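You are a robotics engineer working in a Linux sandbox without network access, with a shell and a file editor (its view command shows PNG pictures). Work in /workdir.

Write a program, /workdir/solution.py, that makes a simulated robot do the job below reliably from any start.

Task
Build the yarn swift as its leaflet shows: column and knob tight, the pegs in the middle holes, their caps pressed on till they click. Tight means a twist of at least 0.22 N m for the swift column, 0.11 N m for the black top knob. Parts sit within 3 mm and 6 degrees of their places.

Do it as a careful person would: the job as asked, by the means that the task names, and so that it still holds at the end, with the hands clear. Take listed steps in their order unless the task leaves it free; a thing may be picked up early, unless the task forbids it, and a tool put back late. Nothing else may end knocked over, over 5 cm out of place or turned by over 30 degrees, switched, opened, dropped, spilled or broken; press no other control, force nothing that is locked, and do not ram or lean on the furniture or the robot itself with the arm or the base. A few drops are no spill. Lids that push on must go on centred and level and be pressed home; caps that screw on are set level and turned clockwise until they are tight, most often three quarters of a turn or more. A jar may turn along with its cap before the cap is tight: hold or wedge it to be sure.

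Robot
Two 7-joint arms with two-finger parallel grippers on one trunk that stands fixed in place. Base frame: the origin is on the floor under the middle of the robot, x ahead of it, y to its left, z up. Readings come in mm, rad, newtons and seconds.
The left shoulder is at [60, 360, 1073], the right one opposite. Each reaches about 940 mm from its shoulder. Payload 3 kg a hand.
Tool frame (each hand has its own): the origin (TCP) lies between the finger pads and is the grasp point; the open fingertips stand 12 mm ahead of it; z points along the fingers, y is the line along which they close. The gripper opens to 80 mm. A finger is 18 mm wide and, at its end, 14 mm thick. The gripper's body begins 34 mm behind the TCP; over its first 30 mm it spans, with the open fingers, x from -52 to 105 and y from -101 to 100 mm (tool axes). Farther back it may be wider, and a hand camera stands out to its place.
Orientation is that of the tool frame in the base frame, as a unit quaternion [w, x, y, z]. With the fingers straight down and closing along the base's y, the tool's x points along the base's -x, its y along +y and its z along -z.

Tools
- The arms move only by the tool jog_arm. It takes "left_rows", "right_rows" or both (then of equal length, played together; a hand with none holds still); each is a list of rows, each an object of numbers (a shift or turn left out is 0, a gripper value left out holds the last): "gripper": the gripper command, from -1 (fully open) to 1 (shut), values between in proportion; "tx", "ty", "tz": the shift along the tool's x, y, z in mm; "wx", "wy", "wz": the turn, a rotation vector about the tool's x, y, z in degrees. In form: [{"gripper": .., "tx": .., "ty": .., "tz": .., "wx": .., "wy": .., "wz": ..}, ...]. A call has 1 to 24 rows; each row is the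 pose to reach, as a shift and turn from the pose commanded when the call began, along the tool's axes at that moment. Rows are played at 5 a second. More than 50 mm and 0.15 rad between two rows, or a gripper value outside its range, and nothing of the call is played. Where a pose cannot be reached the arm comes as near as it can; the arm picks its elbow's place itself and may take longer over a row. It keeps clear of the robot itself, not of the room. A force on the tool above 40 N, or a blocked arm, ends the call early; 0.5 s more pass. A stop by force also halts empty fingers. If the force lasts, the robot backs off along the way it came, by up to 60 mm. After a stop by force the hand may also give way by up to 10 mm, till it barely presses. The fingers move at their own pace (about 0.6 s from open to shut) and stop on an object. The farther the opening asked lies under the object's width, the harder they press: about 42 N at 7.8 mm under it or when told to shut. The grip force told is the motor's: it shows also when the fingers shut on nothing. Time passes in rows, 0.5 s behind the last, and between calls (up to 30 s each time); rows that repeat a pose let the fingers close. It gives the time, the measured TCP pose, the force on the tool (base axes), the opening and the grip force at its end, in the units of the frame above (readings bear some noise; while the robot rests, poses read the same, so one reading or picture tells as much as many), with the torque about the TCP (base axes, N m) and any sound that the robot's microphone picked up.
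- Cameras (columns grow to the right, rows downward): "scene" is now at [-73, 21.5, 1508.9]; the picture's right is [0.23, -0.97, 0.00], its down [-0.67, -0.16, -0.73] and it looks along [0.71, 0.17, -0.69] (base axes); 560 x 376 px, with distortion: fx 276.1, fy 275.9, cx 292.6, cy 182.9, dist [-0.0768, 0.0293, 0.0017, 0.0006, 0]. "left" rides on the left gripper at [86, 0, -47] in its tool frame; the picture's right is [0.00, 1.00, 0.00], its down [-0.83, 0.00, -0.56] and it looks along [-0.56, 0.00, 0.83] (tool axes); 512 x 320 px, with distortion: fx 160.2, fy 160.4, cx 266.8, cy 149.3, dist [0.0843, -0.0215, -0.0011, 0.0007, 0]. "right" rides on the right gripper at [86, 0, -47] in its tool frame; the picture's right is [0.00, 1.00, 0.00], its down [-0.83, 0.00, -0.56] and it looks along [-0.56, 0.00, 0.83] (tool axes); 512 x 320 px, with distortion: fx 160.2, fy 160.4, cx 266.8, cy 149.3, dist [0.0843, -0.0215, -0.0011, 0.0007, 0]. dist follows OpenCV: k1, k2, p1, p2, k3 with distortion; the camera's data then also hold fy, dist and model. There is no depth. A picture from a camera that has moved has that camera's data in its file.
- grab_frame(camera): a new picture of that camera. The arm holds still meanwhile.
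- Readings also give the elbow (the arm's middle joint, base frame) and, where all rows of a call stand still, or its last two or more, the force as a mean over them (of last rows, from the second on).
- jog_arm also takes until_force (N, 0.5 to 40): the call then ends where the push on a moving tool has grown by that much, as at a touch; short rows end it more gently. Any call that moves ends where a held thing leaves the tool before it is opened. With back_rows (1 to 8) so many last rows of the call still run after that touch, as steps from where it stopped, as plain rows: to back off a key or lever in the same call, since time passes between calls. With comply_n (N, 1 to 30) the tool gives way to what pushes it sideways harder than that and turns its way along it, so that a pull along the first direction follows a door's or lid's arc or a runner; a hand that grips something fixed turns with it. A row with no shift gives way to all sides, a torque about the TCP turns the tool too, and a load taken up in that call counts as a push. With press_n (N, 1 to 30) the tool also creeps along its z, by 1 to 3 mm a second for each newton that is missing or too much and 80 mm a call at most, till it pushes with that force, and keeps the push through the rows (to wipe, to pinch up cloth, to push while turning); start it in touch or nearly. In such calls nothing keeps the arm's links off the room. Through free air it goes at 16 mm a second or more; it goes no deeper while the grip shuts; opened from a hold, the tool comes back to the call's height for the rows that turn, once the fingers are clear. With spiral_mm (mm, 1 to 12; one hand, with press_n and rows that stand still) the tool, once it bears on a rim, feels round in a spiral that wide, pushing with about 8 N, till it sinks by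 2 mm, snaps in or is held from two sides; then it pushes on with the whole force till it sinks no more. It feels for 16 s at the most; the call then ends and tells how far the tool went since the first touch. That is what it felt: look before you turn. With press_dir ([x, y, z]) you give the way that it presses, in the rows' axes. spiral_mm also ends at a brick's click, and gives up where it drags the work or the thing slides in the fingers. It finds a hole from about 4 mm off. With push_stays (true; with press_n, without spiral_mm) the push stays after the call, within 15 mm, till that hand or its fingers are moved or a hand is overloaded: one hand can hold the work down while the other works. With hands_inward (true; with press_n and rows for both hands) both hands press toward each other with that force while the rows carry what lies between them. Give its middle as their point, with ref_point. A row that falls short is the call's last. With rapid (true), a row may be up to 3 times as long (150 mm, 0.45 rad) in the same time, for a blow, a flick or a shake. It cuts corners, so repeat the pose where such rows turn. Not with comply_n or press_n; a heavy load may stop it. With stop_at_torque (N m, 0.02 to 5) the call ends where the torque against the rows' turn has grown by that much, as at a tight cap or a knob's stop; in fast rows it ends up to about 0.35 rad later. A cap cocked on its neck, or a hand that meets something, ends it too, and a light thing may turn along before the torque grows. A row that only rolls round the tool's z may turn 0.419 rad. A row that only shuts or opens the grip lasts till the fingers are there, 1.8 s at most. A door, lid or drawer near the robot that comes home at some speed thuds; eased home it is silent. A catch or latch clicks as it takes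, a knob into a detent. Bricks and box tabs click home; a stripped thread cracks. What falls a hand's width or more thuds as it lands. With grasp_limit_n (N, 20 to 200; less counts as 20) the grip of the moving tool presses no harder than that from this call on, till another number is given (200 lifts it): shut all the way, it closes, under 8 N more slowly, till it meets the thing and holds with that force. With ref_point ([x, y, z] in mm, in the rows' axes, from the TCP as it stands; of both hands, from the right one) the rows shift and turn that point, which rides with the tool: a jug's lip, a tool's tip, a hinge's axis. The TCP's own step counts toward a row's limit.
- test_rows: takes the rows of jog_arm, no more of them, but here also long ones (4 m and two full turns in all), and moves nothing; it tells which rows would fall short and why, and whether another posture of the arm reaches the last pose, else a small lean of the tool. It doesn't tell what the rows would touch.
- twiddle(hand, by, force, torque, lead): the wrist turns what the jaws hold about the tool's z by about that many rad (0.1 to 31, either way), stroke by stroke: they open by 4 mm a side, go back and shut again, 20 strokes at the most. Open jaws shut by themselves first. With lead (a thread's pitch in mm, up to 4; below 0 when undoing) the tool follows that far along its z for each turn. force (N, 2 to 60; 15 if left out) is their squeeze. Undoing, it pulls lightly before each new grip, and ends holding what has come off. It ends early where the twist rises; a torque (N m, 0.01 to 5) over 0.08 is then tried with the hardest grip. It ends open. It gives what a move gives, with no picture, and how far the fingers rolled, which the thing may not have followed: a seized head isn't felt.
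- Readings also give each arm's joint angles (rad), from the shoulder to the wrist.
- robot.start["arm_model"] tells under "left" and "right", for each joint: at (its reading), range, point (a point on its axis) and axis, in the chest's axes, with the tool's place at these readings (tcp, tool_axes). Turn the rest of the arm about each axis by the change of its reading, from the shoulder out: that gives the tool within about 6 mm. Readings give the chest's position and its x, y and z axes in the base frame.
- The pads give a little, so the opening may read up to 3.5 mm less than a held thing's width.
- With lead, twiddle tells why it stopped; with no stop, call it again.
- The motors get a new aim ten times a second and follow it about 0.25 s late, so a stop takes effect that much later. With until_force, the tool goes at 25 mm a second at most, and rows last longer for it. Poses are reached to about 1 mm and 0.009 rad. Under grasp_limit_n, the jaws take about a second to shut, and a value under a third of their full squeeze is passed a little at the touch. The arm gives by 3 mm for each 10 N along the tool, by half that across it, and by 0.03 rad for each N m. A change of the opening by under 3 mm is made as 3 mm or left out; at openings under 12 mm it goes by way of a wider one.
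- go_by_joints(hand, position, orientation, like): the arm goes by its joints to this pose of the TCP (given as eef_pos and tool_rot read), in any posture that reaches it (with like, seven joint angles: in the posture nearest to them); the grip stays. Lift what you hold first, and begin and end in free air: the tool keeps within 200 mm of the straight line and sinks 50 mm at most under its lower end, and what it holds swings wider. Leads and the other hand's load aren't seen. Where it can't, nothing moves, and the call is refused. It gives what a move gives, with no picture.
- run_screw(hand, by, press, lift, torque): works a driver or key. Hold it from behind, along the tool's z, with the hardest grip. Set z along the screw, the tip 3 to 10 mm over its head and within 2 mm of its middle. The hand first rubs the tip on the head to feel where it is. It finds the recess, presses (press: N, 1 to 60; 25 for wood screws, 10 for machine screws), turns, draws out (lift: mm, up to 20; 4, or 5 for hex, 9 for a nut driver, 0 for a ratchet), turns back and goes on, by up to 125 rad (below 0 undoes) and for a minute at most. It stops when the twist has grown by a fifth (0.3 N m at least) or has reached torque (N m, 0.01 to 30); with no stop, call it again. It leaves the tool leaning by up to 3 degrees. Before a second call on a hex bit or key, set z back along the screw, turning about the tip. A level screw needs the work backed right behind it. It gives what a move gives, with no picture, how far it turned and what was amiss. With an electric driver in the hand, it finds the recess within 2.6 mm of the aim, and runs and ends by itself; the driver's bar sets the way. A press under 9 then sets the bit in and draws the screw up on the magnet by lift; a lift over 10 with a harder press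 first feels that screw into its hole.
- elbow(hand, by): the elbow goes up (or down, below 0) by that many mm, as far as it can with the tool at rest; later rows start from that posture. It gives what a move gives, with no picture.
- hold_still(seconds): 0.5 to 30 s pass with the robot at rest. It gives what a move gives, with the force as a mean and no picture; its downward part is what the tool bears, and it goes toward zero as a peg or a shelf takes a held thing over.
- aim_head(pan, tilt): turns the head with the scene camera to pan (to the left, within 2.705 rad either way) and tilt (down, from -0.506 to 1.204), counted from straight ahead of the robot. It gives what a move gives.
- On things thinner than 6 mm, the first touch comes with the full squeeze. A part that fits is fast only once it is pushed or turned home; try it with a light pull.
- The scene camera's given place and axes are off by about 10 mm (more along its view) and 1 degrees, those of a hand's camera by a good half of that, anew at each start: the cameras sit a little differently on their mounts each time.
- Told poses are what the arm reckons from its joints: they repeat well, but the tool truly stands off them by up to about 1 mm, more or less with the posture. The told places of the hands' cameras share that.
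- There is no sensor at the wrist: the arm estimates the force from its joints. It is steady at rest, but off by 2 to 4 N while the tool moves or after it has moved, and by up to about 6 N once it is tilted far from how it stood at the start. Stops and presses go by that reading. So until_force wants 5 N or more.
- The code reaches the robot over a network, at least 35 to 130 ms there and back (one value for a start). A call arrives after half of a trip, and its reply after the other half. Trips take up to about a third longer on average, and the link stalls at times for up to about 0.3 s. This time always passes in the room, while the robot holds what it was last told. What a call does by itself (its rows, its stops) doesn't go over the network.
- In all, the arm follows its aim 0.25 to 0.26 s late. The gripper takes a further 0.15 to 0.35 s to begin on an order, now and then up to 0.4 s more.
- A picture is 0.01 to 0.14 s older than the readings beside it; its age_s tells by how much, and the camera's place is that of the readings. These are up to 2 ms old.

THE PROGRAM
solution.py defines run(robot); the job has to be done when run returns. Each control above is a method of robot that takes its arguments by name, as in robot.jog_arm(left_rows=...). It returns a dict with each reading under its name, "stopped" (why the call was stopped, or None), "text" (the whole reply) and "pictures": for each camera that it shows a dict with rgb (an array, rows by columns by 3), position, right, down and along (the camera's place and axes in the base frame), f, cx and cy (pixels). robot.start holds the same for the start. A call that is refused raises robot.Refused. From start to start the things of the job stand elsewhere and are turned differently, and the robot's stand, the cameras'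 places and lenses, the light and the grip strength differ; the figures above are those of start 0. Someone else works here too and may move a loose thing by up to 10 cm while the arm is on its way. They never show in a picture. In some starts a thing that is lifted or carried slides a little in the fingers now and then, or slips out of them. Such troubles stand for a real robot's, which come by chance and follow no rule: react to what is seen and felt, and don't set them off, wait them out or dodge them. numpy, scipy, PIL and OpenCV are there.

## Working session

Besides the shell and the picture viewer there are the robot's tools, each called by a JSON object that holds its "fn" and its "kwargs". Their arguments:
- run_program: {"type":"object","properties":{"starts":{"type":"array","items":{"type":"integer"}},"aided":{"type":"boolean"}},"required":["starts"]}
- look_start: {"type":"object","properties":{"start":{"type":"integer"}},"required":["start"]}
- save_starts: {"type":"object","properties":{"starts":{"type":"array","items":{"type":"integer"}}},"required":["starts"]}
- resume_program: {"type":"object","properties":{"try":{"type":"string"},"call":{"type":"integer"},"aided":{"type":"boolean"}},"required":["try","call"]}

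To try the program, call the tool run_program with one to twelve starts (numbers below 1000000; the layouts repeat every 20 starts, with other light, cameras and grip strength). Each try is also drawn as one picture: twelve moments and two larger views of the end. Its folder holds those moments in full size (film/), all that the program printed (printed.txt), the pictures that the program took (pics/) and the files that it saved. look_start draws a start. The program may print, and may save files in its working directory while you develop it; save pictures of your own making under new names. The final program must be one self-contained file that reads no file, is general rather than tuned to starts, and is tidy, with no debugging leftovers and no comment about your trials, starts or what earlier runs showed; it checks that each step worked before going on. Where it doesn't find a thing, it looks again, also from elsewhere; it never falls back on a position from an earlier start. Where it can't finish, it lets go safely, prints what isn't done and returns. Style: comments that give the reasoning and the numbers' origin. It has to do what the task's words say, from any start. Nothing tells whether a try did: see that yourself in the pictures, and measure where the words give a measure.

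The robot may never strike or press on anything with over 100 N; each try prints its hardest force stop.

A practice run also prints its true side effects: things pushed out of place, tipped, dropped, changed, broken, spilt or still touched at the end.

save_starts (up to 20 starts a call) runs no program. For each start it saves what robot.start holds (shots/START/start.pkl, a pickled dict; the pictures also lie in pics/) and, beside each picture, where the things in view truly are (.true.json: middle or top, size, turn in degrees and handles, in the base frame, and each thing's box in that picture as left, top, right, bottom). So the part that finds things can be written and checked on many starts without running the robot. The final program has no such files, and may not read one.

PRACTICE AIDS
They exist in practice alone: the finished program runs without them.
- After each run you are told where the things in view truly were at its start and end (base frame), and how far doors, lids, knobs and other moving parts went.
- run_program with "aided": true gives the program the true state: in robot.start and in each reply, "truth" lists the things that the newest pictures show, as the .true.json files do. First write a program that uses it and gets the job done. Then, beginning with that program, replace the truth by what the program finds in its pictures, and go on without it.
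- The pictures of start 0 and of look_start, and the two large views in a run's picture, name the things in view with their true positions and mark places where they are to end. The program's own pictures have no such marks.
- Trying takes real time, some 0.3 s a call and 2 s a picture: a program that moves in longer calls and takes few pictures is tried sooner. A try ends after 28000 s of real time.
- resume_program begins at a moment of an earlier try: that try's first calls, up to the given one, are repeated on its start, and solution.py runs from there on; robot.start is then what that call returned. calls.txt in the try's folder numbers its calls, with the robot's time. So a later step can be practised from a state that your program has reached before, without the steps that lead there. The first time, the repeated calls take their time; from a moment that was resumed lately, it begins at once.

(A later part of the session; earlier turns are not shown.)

```bash
cd /workdir && wc -l src/*.py && cat dev/build.sh dev/ed.py && cat src/a_head.py src/b_parts.py
```

```text
   104 src/a_head.py
   167 src/b_parts.py
   133 src/c_view.py
   188 src/d_fit.py
    62 src/e_table.py
   207 src/f_find.py
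   212 src/g_arm.py
   165 src/h_room.py
   428 src/i_plan.py
    77 src/j_swift.py
   137 src/k_survey.py
   212 src/l_skills.py
   224 src/m_build.py
  2316 total
cd /workdir; cat src/*.py > dev/sol.py
def sub(p,*pairs):
    p='/workdir/src/'+p; s=open(p).read()
    for a,b in zip(pairs[::2],pairs[1::2]):
        assert s.count(a)==1,(p,a,s.count(a))
        s=s.replace(a,b)
    open(p,'w').write(s)
def between(p,start,end,new):
    p='/workdir/src/'+p; s=open(p).read(); a=s.index(start); b=s.index(end,a+1) if end else len(s)
    open(p,'w').write(s[:a]+new+s[b:])
"""Builds the yarn swift in the order of its leaflet.

Lengths are in mm and angles in rad.  A pose is a 4x4 matrix in the robot's base frame.
"""
import copy
import functools
import itertools
import math
from dataclasses import dataclass, field, replace

import cv2
import numpy as np
from numpy.linalg import inv
from scipy.spatial.distance import cdist
from scipy.spatial.transform import Rotation

HANDS = ("left", "right")
UP = np.array([0.0, 0.0, 1.0])
DEG = math.pi / 180

# The bench, measured in rectified pictures.  Its frame has the origin at the front right
# corner of the top, x toward the wall and y to the left.
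TABLE_Z = 745.0
TABLE_DEPTH, TABLE_WIDTH = 500.0, 670.0
LEAFLET_X, LEAFLET_Y = 371.0, (139.0, 561.0)    # the foot of the leaflet, which leans back


class Trouble(Exception):
    """A step did not work out; the message says what was seen or felt."""


# ---------------------------------------------------------------------------- geometry

def dot(a, b):
    return np.einsum("...i,...i->...", a, b)[..., None]


def cross(a, b):
    """As np.cross, but far quicker on small arrays."""
    return a[..., [1, 2, 0]] * b[..., [2, 0, 1]] - a[..., [2, 0, 1]] * b[..., [1, 2, 0]]


def unit(v):
    return v / (np.sqrt(dot(v, v)) + 1e-12)


def heading(angle):
    return np.array([math.cos(angle), math.sin(angle), 0.0])


def wrap(angle, period=2 * math.pi):
    return (angle + period / 2) % period - period / 2


def rot(vector):
    """Rotation matrix of a rotation vector."""
    return cv2.Rodrigues(np.asarray(vector, float))[0]


def rotvec(matrix):
    return Rotation.from_matrix(matrix[:3, :3]).as_rotvec()


def pose(position=(0, 0, 0), rotation=None):
    m = np.eye(4)
    m[:3, 3] = position
    if rotation is not None:
        m[:3, :3] = rotation
    return m


def flat(x, y, yaw=0.0, z=TABLE_Z):
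    """Pose of something that stands upright."""
    return pose((x, y, z), rot(UP * yaw))


def apply(m, points):
    return np.asarray(points, float) @ m[:3, :3].T + m[:3, 3]


def shifted(m, shift):
    return pose(shift) @ m


def raised(m, height):
    return shifted(m, UP * height)


def swung(m, centre, angle):
    """A pose after a turn about the vertical through a point."""
    return pose(centre, rot(UP * angle)) @ pose(-centre) @ m


def yaw_of(m):
    return math.atan2(-m[0, 1], m[1, 1])


def tilt_of(m):
    return math.acos(np.clip(m[2, 2], -1, 1))


def apart(a, b):
    """Level distance between two poses."""
    return float(np.linalg.norm(a[:2, 3] - b[:2, 3]))


# ---------------------------------------------------------------------------- the parts

class Shape:
    """Samples of a part's edges, to be matched with pictures, and the solids that it is made
    of.  The origin lies under its middle; a bar runs along x."""

    def __init__(self):
        self.rows, self.solids = [], []

    def edges(self, points, tangents, first, second, marked=False, coloured=True):
        """Samples between two faces with these normals.  They show where one face is turned
        away; `marked` ones, such as the rim of a dark hole, show anyway."""
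        # Corners are rounded off, and at the bottom they also fade into the part's shadow.
        bevel = -0.35 if marked else np.where(points[..., 2:] == 0, 0.8, 0.2)
        points = points - bevel * unit(first + second)
        columns = np.broadcast_arrays(points, tangents, first, second, [marked, coloured, 0.0])
        self.rows.append(np.stack(columns, -2).reshape(-1, 5, 3))
        table = np.concatenate(self.rows)
        self.points, self.tangents, self.first, self.second = table[:, :4].transpose(1, 0, 2)
        self.marked, self.coloured = table[:, 4, :2].T > 0

    def lathe(self, profile, x=0.0, coloured=True):
        """Adds an upright round piece from its (radius, height) profile, bottom first."""
        turn = np.arange(32) * math.pi / 16
        out, before, after = (np.array([heading(a + d) for a in turn])
                              for d in (0, -math.pi / 32, math.pi / 32))
        around, centre = np.cross(UP, out), np.array([x, 0.0, 0.0])
        profile = np.array([(0, profile[0][1]), *profile, (0, profile[-1][1])], float)
        ways = unit(np.diff(profile, axis=0))
        for k in range(1, len(ways)):
            (r, z), (end_r, end_z), (a, b), (c, d) = *profile[k:k + 2], *ways[k - 1:k + 1]
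            if a * d - b * c > 0:
                self.edges(centre + r * out + z * UP, around, b * out - a * UP, d * out - c * UP,
                           coloured=coloured)
            if end_z > z:
                for along in spaced(end_z - z, 2.5):
                    self.edges(centre + (r + along * c / d) * out + (z + along) * UP,
                               c * out + d * UP, d * before - c * UP, d * after - c * UP,
                               coloured=coloured)
                r = (r + end_r) / 2
                self.solids.append((centre + (-r, -r, z), centre + (r, r, end_z), True))
        return self

    def bar(self, length, width, height, notch=0.0):
        """Adds a bar with a half-deep notch that wide, on top or (below 0) underneath."""
        end, side, gap = length / 2, width / 2, abs(notch) / 2
        outline = [(-end, 0), (end, 0), (end, height), (-end, height)]
        if notch:
            level = height if notch > 0 else 0
            cut = [(gap, level), (gap, height / 2), (-gap, height / 2), (-gap, level)]
            outline = (outline[:3] + cut + outline[3:] if notch > 0
                       else outline[:1] + cut[::-1] + outline[1:])
            floor = height / 2 * (notch < 0)
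            self.solids.append(((-gap, -side, floor), (gap, side, floor + height / 2), False))
        self.solids += [((-end, -side, 0), (-gap, side, height), False),
                        ((gap, -side, 0), (end, side, height), False)]
        corners, y = np.insert(np.array(outline, float), 1, 0, axis=1), np.array([0, 1.0, 0])
        steps = np.roll(corners, -1, 0) - corners
        normals = np.cross(unit(steps), -y)
        for k, corner in enumerate(corners):
            if np.dot(steps[k], normals[k - 1]) < 0:
                self.edges(corner + np.outer(spaced(width, 4) - side, y), y, normals[k - 1],
                           normals[k])
            line = corner + np.outer(spaced(np.linalg.norm(steps[k]), 6), unit(steps[k]))
            for sign in (1, -1):
                self.edges(line + sign * side * y, unit(steps[k]), sign * y, normals[k])
        return self

    def holes(self, radius, height, *places):
        out = np.array([heading(a) for a in np.arange(12) * math.pi / 6])
        for x in places:
            self.edges((x, 0, height) + radius * out, np.cross(UP, out), UP if height else -UP,
                       -out, marked=True)
        return self

    def rim(self, *corners):
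        """Adds the edges of a level top, clockwise from corner to corner."""
        corners = np.insert(np.array(corners, float), 2, 0, axis=1)
        for corner, step in zip(corners, np.diff(corners, axis=0)):
            line = corner + np.outer(spaced(np.linalg.norm(step), 8), unit(step))
            self.edges(line, unit(step), UP, np.cross(UP, unit(step)), marked=True)
        return self


def spaced(length, step):
    count = max(1, round(length / step))
    return (np.arange(count) + 0.5) * length / count


@dataclass(eq=False)
class Kind:
    name: str
    shape: Shape
    colour: str
    size: tuple          # length, width, height
    grip_height: float   # of the TCP over the part's bottom
    grip_width: float

    @property
    def is_bar(self):
        return self.size[0] > 100

    @property
    def band(self):
        """From which height to which the fingers close on a round part."""
        return next((low[2], high[2]) for low, high, _ in self.shape.solids
                    if abs(high[0] - low[0] - self.grip_width) < 0.5)


# Sizes were measured in calibrated close pictures.  The fingertips stand 12 ahead of the TCP,
# so a grip height of 12.7 takes a flat part with the tips just off the table.  The bars that
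# lap over another one are held high, since the tips come down on that other bar.
HOLE_PLACES = [side * x for x in (85, 115, 145) for side in (1, -1)]
PEG_CIRCLE, RACK_PITCH = 115.0, 42.0
RACK_HOLES = RACK_PITCH * np.array([-1.5, -0.5, 0.5, 1.5])
STUDDED_FOOT = Kind("studded foot", Shape().bar(240, 36, 22, 37).lathe([(4, 11), (4, 34)],
                                                                       coloured=False),
                    "orange", (240, 36, 22), 15, 36)
CROSS_FOOT = Kind("cross foot", Shape().bar(240, 36, 22, -37).holes(4.5, 22, 0),
                  "orange", (240, 36, 22), 24, 36)
COLUMN = Kind("column", Shape().lathe([(17, 0), (17, 12), (13, 22), (13, 28), (17, 37), (17, 40)])
              .lathe([(5, 40), (5, 71), (3, 71), (3, 80)], coloured=False),
              "brown", (34, 34, 80), 58, 10)
RING = Kind("white ring", Shape().lathe([(16, 0), (16, 6)]).holes(5.4, 6, 0),
            "white", (32, 32, 6), 12.7, 32)
PALE_ARM = Kind("pale arm", Shape().bar(320, 26, 20, 26.8).holes(4.4, 20, *HOLE_PLACES)
                .holes(5.4, 10, 0), "pale", (320, 26, 20), 12.7, 26)
DARK_ARM = Kind("dark arm", Shape().bar(320, 26, 20, -26.8).holes(4.4, 20, *HOLE_PLACES)
                .holes(5.4, 20, 0), "brown", (320, 26, 20), 22, 26)
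WASHER = Kind("brass washer", Shape().lathe([(12, 0), (12, 4)]).holes(5.4, 4, 0),
              "brass", (24, 24, 4), 12.5, 24)
KNOB = Kind("black knob", Shape().lathe([(11.4, 0), (11.4, 10), (15.8, 14), (15.8, 22), (11, 25)]),
            "black", (32, 32, 25), 22, 32)
PEG = Kind("peg", Shape().lathe([(4, 0), (4, 12), (7, 12), (7, 71.7), (4, 71.7), (4, 80)]),
           "pale", (14, 14, 80), 57, 14)
CAP = Kind("green cap", Shape().lathe([(11, 0), (12, 3), (12, 12), (9.5, 16), (6.5, 18)])
           .holes(4.1, 0, 0), "green", (24, 24, 18), 13, 24)
RACK = Kind("peg rack", Shape().bar(168, 30, 18), "orange", (168, 30, 18), 0, 0)
LEAFLET = Kind("leaflet", Shape().bar(4, 422, 308), None, (4, 422, 308), 0, 0)
BENCH = Kind("bench", Shape().rim((450, 0), (0, 0), (0, TABLE_WIDTH), (450, TABLE_WIDTH)),
             None, (TABLE_DEPTH, TABLE_WIDTH, 0), 0, 0)


@dataclass(eq=False)
class Thing:
    kind: Kind
    pose: np.ndarray
    present: bool = True    # False for a seat that is still empty

    @property
    def place(self):
        return self.pose[:3, 3]

    @property
    def middle(self):
        return apply(self.pose, (0, 0, self.kind.size[2] / 2))

    @property
    def racked(self):
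        return self.kind is PEG and 3 < self.place[2] - TABLE_Z < 9 and tilt_of(self.pose) < 0.3

    @property
    def fallen(self):
        """Whether a loose part lies otherwise than upright on the bench or in the rack."""
        return not self.racked and (tilt_of(self.pose) > 2 * DEG or self.place[2] > TABLE_Z + 2)
```

```bash
cd /workdir && cat src/c_view.py src/d_fit.py
```

```text
# ---------------------------------------------------------------------------- pictures

# Nominal seat of a hand's camera in the tool frame (columns: right, down, along).
_S, _C = math.sin(34.2 * DEG), math.cos(34.2 * DEG)
NOMINAL_MOUNT = pose((85.9, 0, -47.5), np.array([[0, 1, 0], [-_C, 0, -_S], [-_S, 0, _C]]).T)

# Colours against the bench's grey top, as measured on the parts under many lights: the hue (the
# direction of log(G/B), log(R/G) in degrees) with how far a pixel strays from it, and then
# ranges of saturation and log brightness, which differ between lit and shaded faces.
COLOURS = {"white": (35, 0.03, ((-0.04, 0.06), (0.32, 1.0))),
           "black": (35, 0.04, ((-0.1, 0.08), (-3.0, -0.9))),
           "pale": (34, 0.025, ((0.17, 0.45), (0.15, 1.0)), ((0.36, 0.6), (-1.3, 0.2))),
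           "orange": (45, 0.04, ((0.55, 0.85), (-1.3, 0.2))),
           "brown": (57, 0.035, ((0.33, 0.62), (-2.2, -0.3))),
           "brass": (20, 0.06, ((0.6, 1.2), (-1.0, 0.4)), ((0.45, 0.8), (0.0, 0.6))),
           "green": (-34, 0.07, ((0.42, 0.8), (-1.5, 0.3)))}


def segments_hit_box(start, ends, low, high, is_round=False):
    """Which segments from one start to many ends pass through an axis-aligned box, or through
    the upright cylinder inside it."""
    step = ends - start + 1e-9
    a, b = (low - start) / step, (high - start) / step
    near, far = np.minimum(a, b).T, np.maximum(a, b).T
    enter = np.maximum(np.maximum(near[0], near[1]), np.maximum(near[2], 0))
    leave = np.minimum(np.minimum(far[0], far[1]), np.minimum(far[2], 1))
    hit = enter < leave
    if is_round:
        start, step = (start - np.add(low, high) / 2)[:2], step[..., :2]
        nearest = np.clip(-(step @ start) / (step ** 2).sum(-1), enter, leave)
        hit &= np.linalg.norm(start + nearest[..., None] * step, axis=-1) < (high[0] - low[0]) / 2
    return hit


class View:
    """One picture and where it was taken from.  A hand's camera is placed by the tool's pose
    and the hand's calibrated mount, so a better mount corrects older pictures too."""

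    def __init__(self, picture, hand=None):
        self.rgb = picture["rgb"].astype(np.float32)
        self.lens = (picture["f"], picture.get("fy", picture["f"]), picture["cx"], picture["cy"])
        self.dist = tuple(picture.get("dist", (0, 0, 0, 0, 0)))
        self.hand, self.tones, self.colours, self.load = hand, None, {}, []
        if hand is None:
            axes = np.array([picture[k] for k in ("right", "down", "along")]).T
            self.camera, self.own = pose(picture["position"], axes), np.zeros(self.rgb.shape[:2])
        else:
            self.tool, self.opening = hand.pose.copy(), hand.opening
            if hand.load:
                self.load = [Thing(hand.load.kind, self.tool @ hand.load.pose)]
            self.remount()

    def remount(self):
        """Places the camera and masks the gripper's own fingers and palm."""
        self.camera, self.own = self.tool @ self.hand.mount, np.zeros(self.rgb.shape[:2], np.uint8)
        half = self.opening / 2
        pieces = [((-22, 22), (y, y + 25), (-70, -33)) for y in range(0, 100, 25)]
        pieces += [((-10, 10), (half - 0.5, half + 16), (-8, 13)),
                   ((-11, 11), (half + 1, half + 24), (-22, -6)),
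                   ((-12, 12), (half, half + 28), (-40, -20))]
        for piece, side in itertools.product(pieces, (1, -1)):
            corners = np.array(list(itertools.product(*piece))) * (1, side, 1)
            uv = self.project(apply(self.tool, corners))[0].round().astype(np.int32)
            cv2.fillConvexPoly(self.own, cv2.convexHull(uv), 1)

    def project(self, points):
        """Pixels of points in the room, and which of them the picture shows."""
        (fx, fy, cx, cy), (k1, k2, p1, p2, k3) = self.lens, self.dist
        q = (points - self.camera[:3, 3]) @ self.camera[:3, :3]
        depth = np.maximum(q[..., 2], 5.0)
        x, y = q[..., 0] / depth, q[..., 1] / depth
        # The lens model folds back beyond about 60 degrees off the axis.
        r2 = np.minimum(x * x + y * y, 2.9)
        bend = 1 + r2 * (k1 + r2 * (k2 + r2 * k3))
        u = (x * bend + 2 * p1 * x * y + p2 * (r2 + 2 * x * x)) * fx + cx
        v = (y * bend + p1 * (r2 + 2 * y * y) + 2 * p2 * x * y) * fy + cy
        rows, columns = self.own.shape
        shown = (q[..., 2] > 10) & (r2 < 2.9) & (u > 2) & (v > 2) & (u < columns - 3) & (v < rows - 3)
        shown &= self.own[(v * shown).astype(int), (u * shown).astype(int)] == 0
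        return np.stack([u, v], -1), shown

    def sample(self, uv, image=None):
        uv = np.clip(uv, -9, 2000).astype(np.float32)
        return cv2.remap(self.rgb if image is None else image, uv[..., 0], uv[..., 1],
                         cv2.INTER_LINEAR, borderMode=cv2.BORDER_REPLICATE)

    def balance(self, bench):
        """Takes the bench's grey top as the reference for exposure and colour cast.  The light
        changes across the bench, so the reference starts as the less reddish half of what shows
        within the top's outline and then follows what is like it from place to place."""
        light = np.log(self.rgb + 8)
        tones = np.stack([light[..., 0] - light[..., 1], light[..., 1] - light[..., 2],
                          light.mean(-1)], -1)
        points = plane_grid(bench.frame, (10, 490), (10, 660), 18).reshape(-1, 3)
        uv, shown = self.project(points)
        shown &= ~hidden_by(bench.leaflet, self.camera[:3, 3], points, 8.0)
        nodes = np.mgrid[8:tones.shape[1]:16, 8:tones.shape[0]:16].T
        uv = uv[shown] if shown.sum() > 15 else nodes.reshape(-1, 2)
        top = self.sample(uv[None], tones)[0]
        grey = np.median(top[top[:, 0] <= np.percentile(top[:, 0], 45)], 0)
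        for places in (uv, uv, uv, nodes.reshape(-1, 2)):
            trust = np.exp(-0.5 * (((top - grey) / (0.04, 0.05, 0.3)) ** 2).sum(-1)) + 1e-5
            weight = trust / (1 + cdist(places, uv, "sqeuclidean") / 30 ** 2) ** 3
            grey = weight @ top / weight.sum(1, keepdims=True)
        grey = grey.reshape(*nodes.shape[:2], 3).astype(np.float32)
        self.tones, self.colours = tones - cv2.resize(grey, tones.shape[1::-1]), {}
        return self

    def likeness(self, colour):
        """How well each pixel fits a colour, from 0 to 1."""
        if colour not in self.colours:
            hue, stray, *faces = COLOURS[colour]
            red, green, light = cv2.split(self.tones)
            c, s = math.cos(hue * DEG), math.sin(hue * DEG)
            saturation, aside = c * green + s * red, c * red - s * green
            off = np.min([np.hypot((saturation - saturation.clip(*strong)) / 0.04,
                                   (light - light.clip(*bright)) / 0.08)
                          for strong, bright in faces], 0)
            self.colours[colour] = np.clip((4 - np.hypot(off, aside / stray)) / 3, 0, 1)
        return self.colours[colour]

    def rectify(self, points, image=None):
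        """The picture resampled at a grid of points, and where that is valid."""
        uv, shown = self.project(points)
        return self.sample(uv, image), shown


def plane_grid(frame, x_range, y_range, step, height=0.0):
    """Points on a level plane of a frame; rows follow its x and columns its y."""
    x, y = np.meshgrid(np.arange(*x_range, step), np.arange(*y_range, step), indexing="ij")
    return apply(frame, np.stack([x, y, np.full_like(x, height, float)], -1))


# ---------------------------------------------------------------------------- fitting shapes

def hidden_by(thing, eye, points, grow):
    """Which points a thing, grown by so much, hides from the eye."""
    into = inv(thing.pose)
    eye, points = apply(into, eye), apply(into, points)
    hidden = np.zeros(len(points), bool)
    length, width, height = thing.kind.size
    near = segments_hit_box(eye, points, (-length / 2 - grow, -width / 2 - grow, -grow),
                            (length / 2 + grow, width / 2 + grow, height + 12 + grow))
    if near.any():
        for low, high, is_round in thing.kind.shape.solids:
            hidden[near] |= segments_hit_box(eye, points[near], np.subtract(low, grow),
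                                             np.add(high, grow), is_round)
    return hidden


def may_hide(scene, eye, thing):
    """The other things that come near enough to the line of sight to hide some of a thing."""
    others = [t for t in scene if t is not thing]
    centres = np.array([t.middle for t in [thing, *others]]) - eye
    radii = np.array([math.hypot(*t.kind.size) / 2 for t in [thing, *others]])
    along = np.clip(centres @ centres[0] / (centres[0] @ centres[0]), 0, 1)
    near = np.linalg.norm(centres - along[:, None] * centres[0], axis=1) < radii + radii[0]
    return itertools.compress(others, near[1:])


class Outline:
    """The edge samples of a thing that should show in a view: where they are in the room and
    in the picture, and which way is out of the thing there."""

    def __init__(self, view, thing, scene):
        shape, eye, turn = thing.kind.shape, view.camera[:3, 3], thing.pose[:3, :3].T
        sight = unit(apply(inv(thing.pose), eye) - shape.points)
        first, second = dot(sight, shape.first)[:, 0], dot(sight, shape.second)[:, 0]
        index = np.flatnonzero(np.where(shape.marked, first > 0.25, first * second < 0))
        points = apply(thing.pose, shape.points[index])
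        out = unit(shape.first + shape.second)[index] @ turn
        uv, keep = view.project(points)
        if keep.any():
            keep &= ~hidden_by(thing, eye, points + 1.3 * out, 0.0)
            for other in may_hide(scene + view.load, eye, thing):
                keep &= ~hidden_by(other, eye, points + 2.2 * out, 0.7)
        index, out = index[keep], out[keep]
        self.view, self.colour, self.points, self.uv = view, thing.kind.colour, points[keep], uv[keep]
        self.coloured, self.marked = shape.coloured[index], shape.marked[index]
        # How the picture's point moves with the point in the room, in pixels per mm.
        nearby = view.project(self.points[:, None] + np.eye(3) / 4)[0]
        self.slope = 4 * (nearby - self.uv[:, None]).transpose(0, 2, 1)
        out[self.marked] = shape.second[index][self.marked] @ turn
        along, out = (np.einsum("nij,nj->ni", self.slope, v)
                      for v in (shape.tangents[index] @ turn, out))
        across = unit(along)[:, ::-1] * (1, -1)
        self.normal = across * np.sign(dot(across, out))

    def profiles(self, steps, image=None):
        """The picture along a short line out through each sample."""
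        line = self.uv[:, None] + steps[:, None] * self.normal[:, None]
        along = (self.normal[:, ::-1] * (1, -1))[:, None]
        return sum(self.view.sample(line + k * along, image) for k in (-1, 0, 1)) / 3

    def measure(self, reach):
        """How far out of the drawn outline the picture's edge lies, and a weight for that.
        From afar the edge is where the part's colour ends; near by, it is the steepest change."""
        if reach > 3 and self.colour:
            steps = np.arange(-reach - 3, reach + 3.01, 0.5)
            total = np.cumsum(self.profiles(steps, self.view.likeness(self.colour)), 1)
            change = (2 * total[:, 5:-5] - total[:, :-10] - total[:, 10:]).clip(0) / 5
            steps, faint = steps[5:-5] + 0.25, 0.3
            change *= (self.coloured & ~self.marked)[:, None]
        else:
            steps = np.arange(-reach - 1, reach + 1.01, 0.25)
            profile = self.profiles(steps)
            change = np.linalg.norm(profile[:, 6:] - profile[:, :-6], axis=2)
            steps, faint = steps[3:-3], 6 + 0.12 * profile.mean((1, 2))
        middle = change[:, 1:-1]
        peak = (middle >= change[:, :-2]) & (middle > change[:, 2:])
        best = (middle * peak * np.exp(-0.5 * (steps[1:-1] / (0.8 * reach)) ** 2)).argmax(1)
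        rows = np.arange(len(best))
        a, b, c = (change[rows, best + k] for k in range(3))
        between = np.clip((a - c) / (a - 2 * b + c - 1e-6), -2, 2) * (steps[1] - steps[0]) / 2
        return steps[best + 1] + between, peak[rows, best] * b ** 2 / (b ** 2 + faint ** 2)


class Evidence:
    """How well the pictures bear a thing out, from 0 to 1: by edges where it ends and by its
    colour just inside them.  `seen` is how many pixels of its outline they should show."""

    def __init__(self, views, thing, scene):
        edges = colour = self.seen = 0.0
        for view in views:
            outline = Outline(view, thing, scene)
            if len(outline.uv):
                # Near views count more: they show more pixels of it.
                share = view.lens[0] / np.linalg.norm(outline.points - view.camera[:3, 3], axis=1)
                offset, weight = outline.measure(2)
                inside = outline.profiles(np.array([-1.8]), view.likeness(outline.colour))[:, 0]
                edges += share @ (weight * np.exp(-0.5 * (offset / 0.8) ** 2))
                colour += share @ np.where(outline.coloured, inside, 0.7)
                self.seen += share.sum()
        self.edges, self.colour = edges / (self.seen + 4), colour / (self.seen + 4)
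        self.score = self.edges * self.colour

    def denies(self, least=0.27):
        """Glare and shade can spoil the colour, so this goes by the edges alone.  They come to
        0.4 or more where a thing is, and mostly to under 0.25 where it is not."""
        return self.seen > 20 and self.edges < least


def tint(views, thing, scene):
    """How much of a thing's colour shows just inside its outline; a coarser test."""
    inside = [outline.profiles(np.array([-3.0]), outline.view.likeness(outline.colour))[:, 0]
              for outline in (Outline(view, thing, scene) for view in views) if len(outline.uv)]
    return np.concatenate([[0], *inside]).mean()


def best_fit(views, groups, scene, play, schedules, starts=({},)):
    """Tries several series of reaches, from several starting poses, and keeps the fit that the
    pictures bear out best.  The first try is the likeliest and wins a near tie."""
    known = {thing: thing.pose for thing in itertools.chain(*groups)}
    best, best_merit = None, -1.0
    for start, reaches in itertools.product(starts, schedules):
        put(known | start)
        adjust(views, groups, scene, play, reaches=reaches)
        found = [Evidence(views, thing, scene) for thing in known if thing.present]
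        merit = sum(e.score + 0.5 * e.edges for e in found)
        if merit > best_merit:
            best, best_merit = {thing: thing.pose for thing in known}, merit + 0.04 * (best is None)
    put(best)


def put(poses):
    for thing, m in poses.items():
        thing.pose = m


def moved(m, step, frame):
    """A pose after a shift and turn given in some frame."""
    return frame @ pose(step[:3], rot(step[3:])) @ inv(frame) @ m


def levers(outline, frame):
    """Outward motion of the outline's pixels for each shift and turn in a frame."""
    push = np.einsum("ni,nij->nj", outline.normal, outline.slope) @ frame[:3, :3]
    return np.hstack([push, np.cross(apply(inv(frame), outline.points), push)])


def adjust(views, groups, scene, play, hand=None, reaches=(3, 2, 2, 1.5)):
    """Moves rigid groups of things till their outlines lie on the pictures' edges.  `play` is
    how far each may be off, as three shifts and three turns in its first thing's frame; groups
    may lie within each other.  With a hand, its camera's mount is fitted as well."""
    mount_play = np.array([6, 6, 6, DEG, DEG, DEG]) * (hand is not None)
    # The last unknown is how much blur fattens every outline, in pixels.
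    scale = np.concatenate([*np.broadcast_to(play, (len(groups), 6)), mount_play, [0.15]])
    things = [thing for thing in dict.fromkeys(itertools.chain(*groups)) if thing.present]
    total = np.zeros(len(scale))
    for reach in reaches:
        rows, offsets, weights = [np.zeros((0, len(scale)))], [[]], [[]]
        for view, thing in itertools.product(views, things):
            outline = Outline(view, thing, scene)
            if len(outline.uv):
                row = np.ones((len(outline.uv), len(scale)))
                for k, group in enumerate(groups):
                    row[:, 6 * k:6 * k + 6] = levers(outline, group[0].pose) if thing in group else 0
                row[:, -7:-1] = -levers(outline, view.camera) * (view.hand is hand)
                offset, weight = outline.measure(reach)
                rows.append(row * scale)
                offsets.append(offset)
                weights.append(weight)
        rows, offsets, weights = map(np.concatenate, (rows, offsets, weights))
        total[-1], step = 0, np.zeros(len(scale))
        for spread in (reach, reach / 2, reach / 4, reach / 4):
            # Edges scatter by about 0.2 px, but neighbours err alike: 0.5 px allows for that.
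            weight = weights / (1 + ((offsets - rows @ step) / spread) ** 2) ** 2 / 0.5 ** 2
            normal = (rows.T * weight) @ rows + np.eye(len(scale))
            step = np.linalg.solve(normal, rows.T @ (weight * offsets) - total)
        total += step
        step *= scale
        for k, group in enumerate(groups):
            frame = group[0].pose
            for thing in group:
                thing.pose = moved(thing.pose, step[6 * k:6 * k + 6], frame)
        if hand is not None:
            hand.mount = moved(hand.mount, step[-7:-1], hand.mount)
            for view in views:
                view.remount()
```

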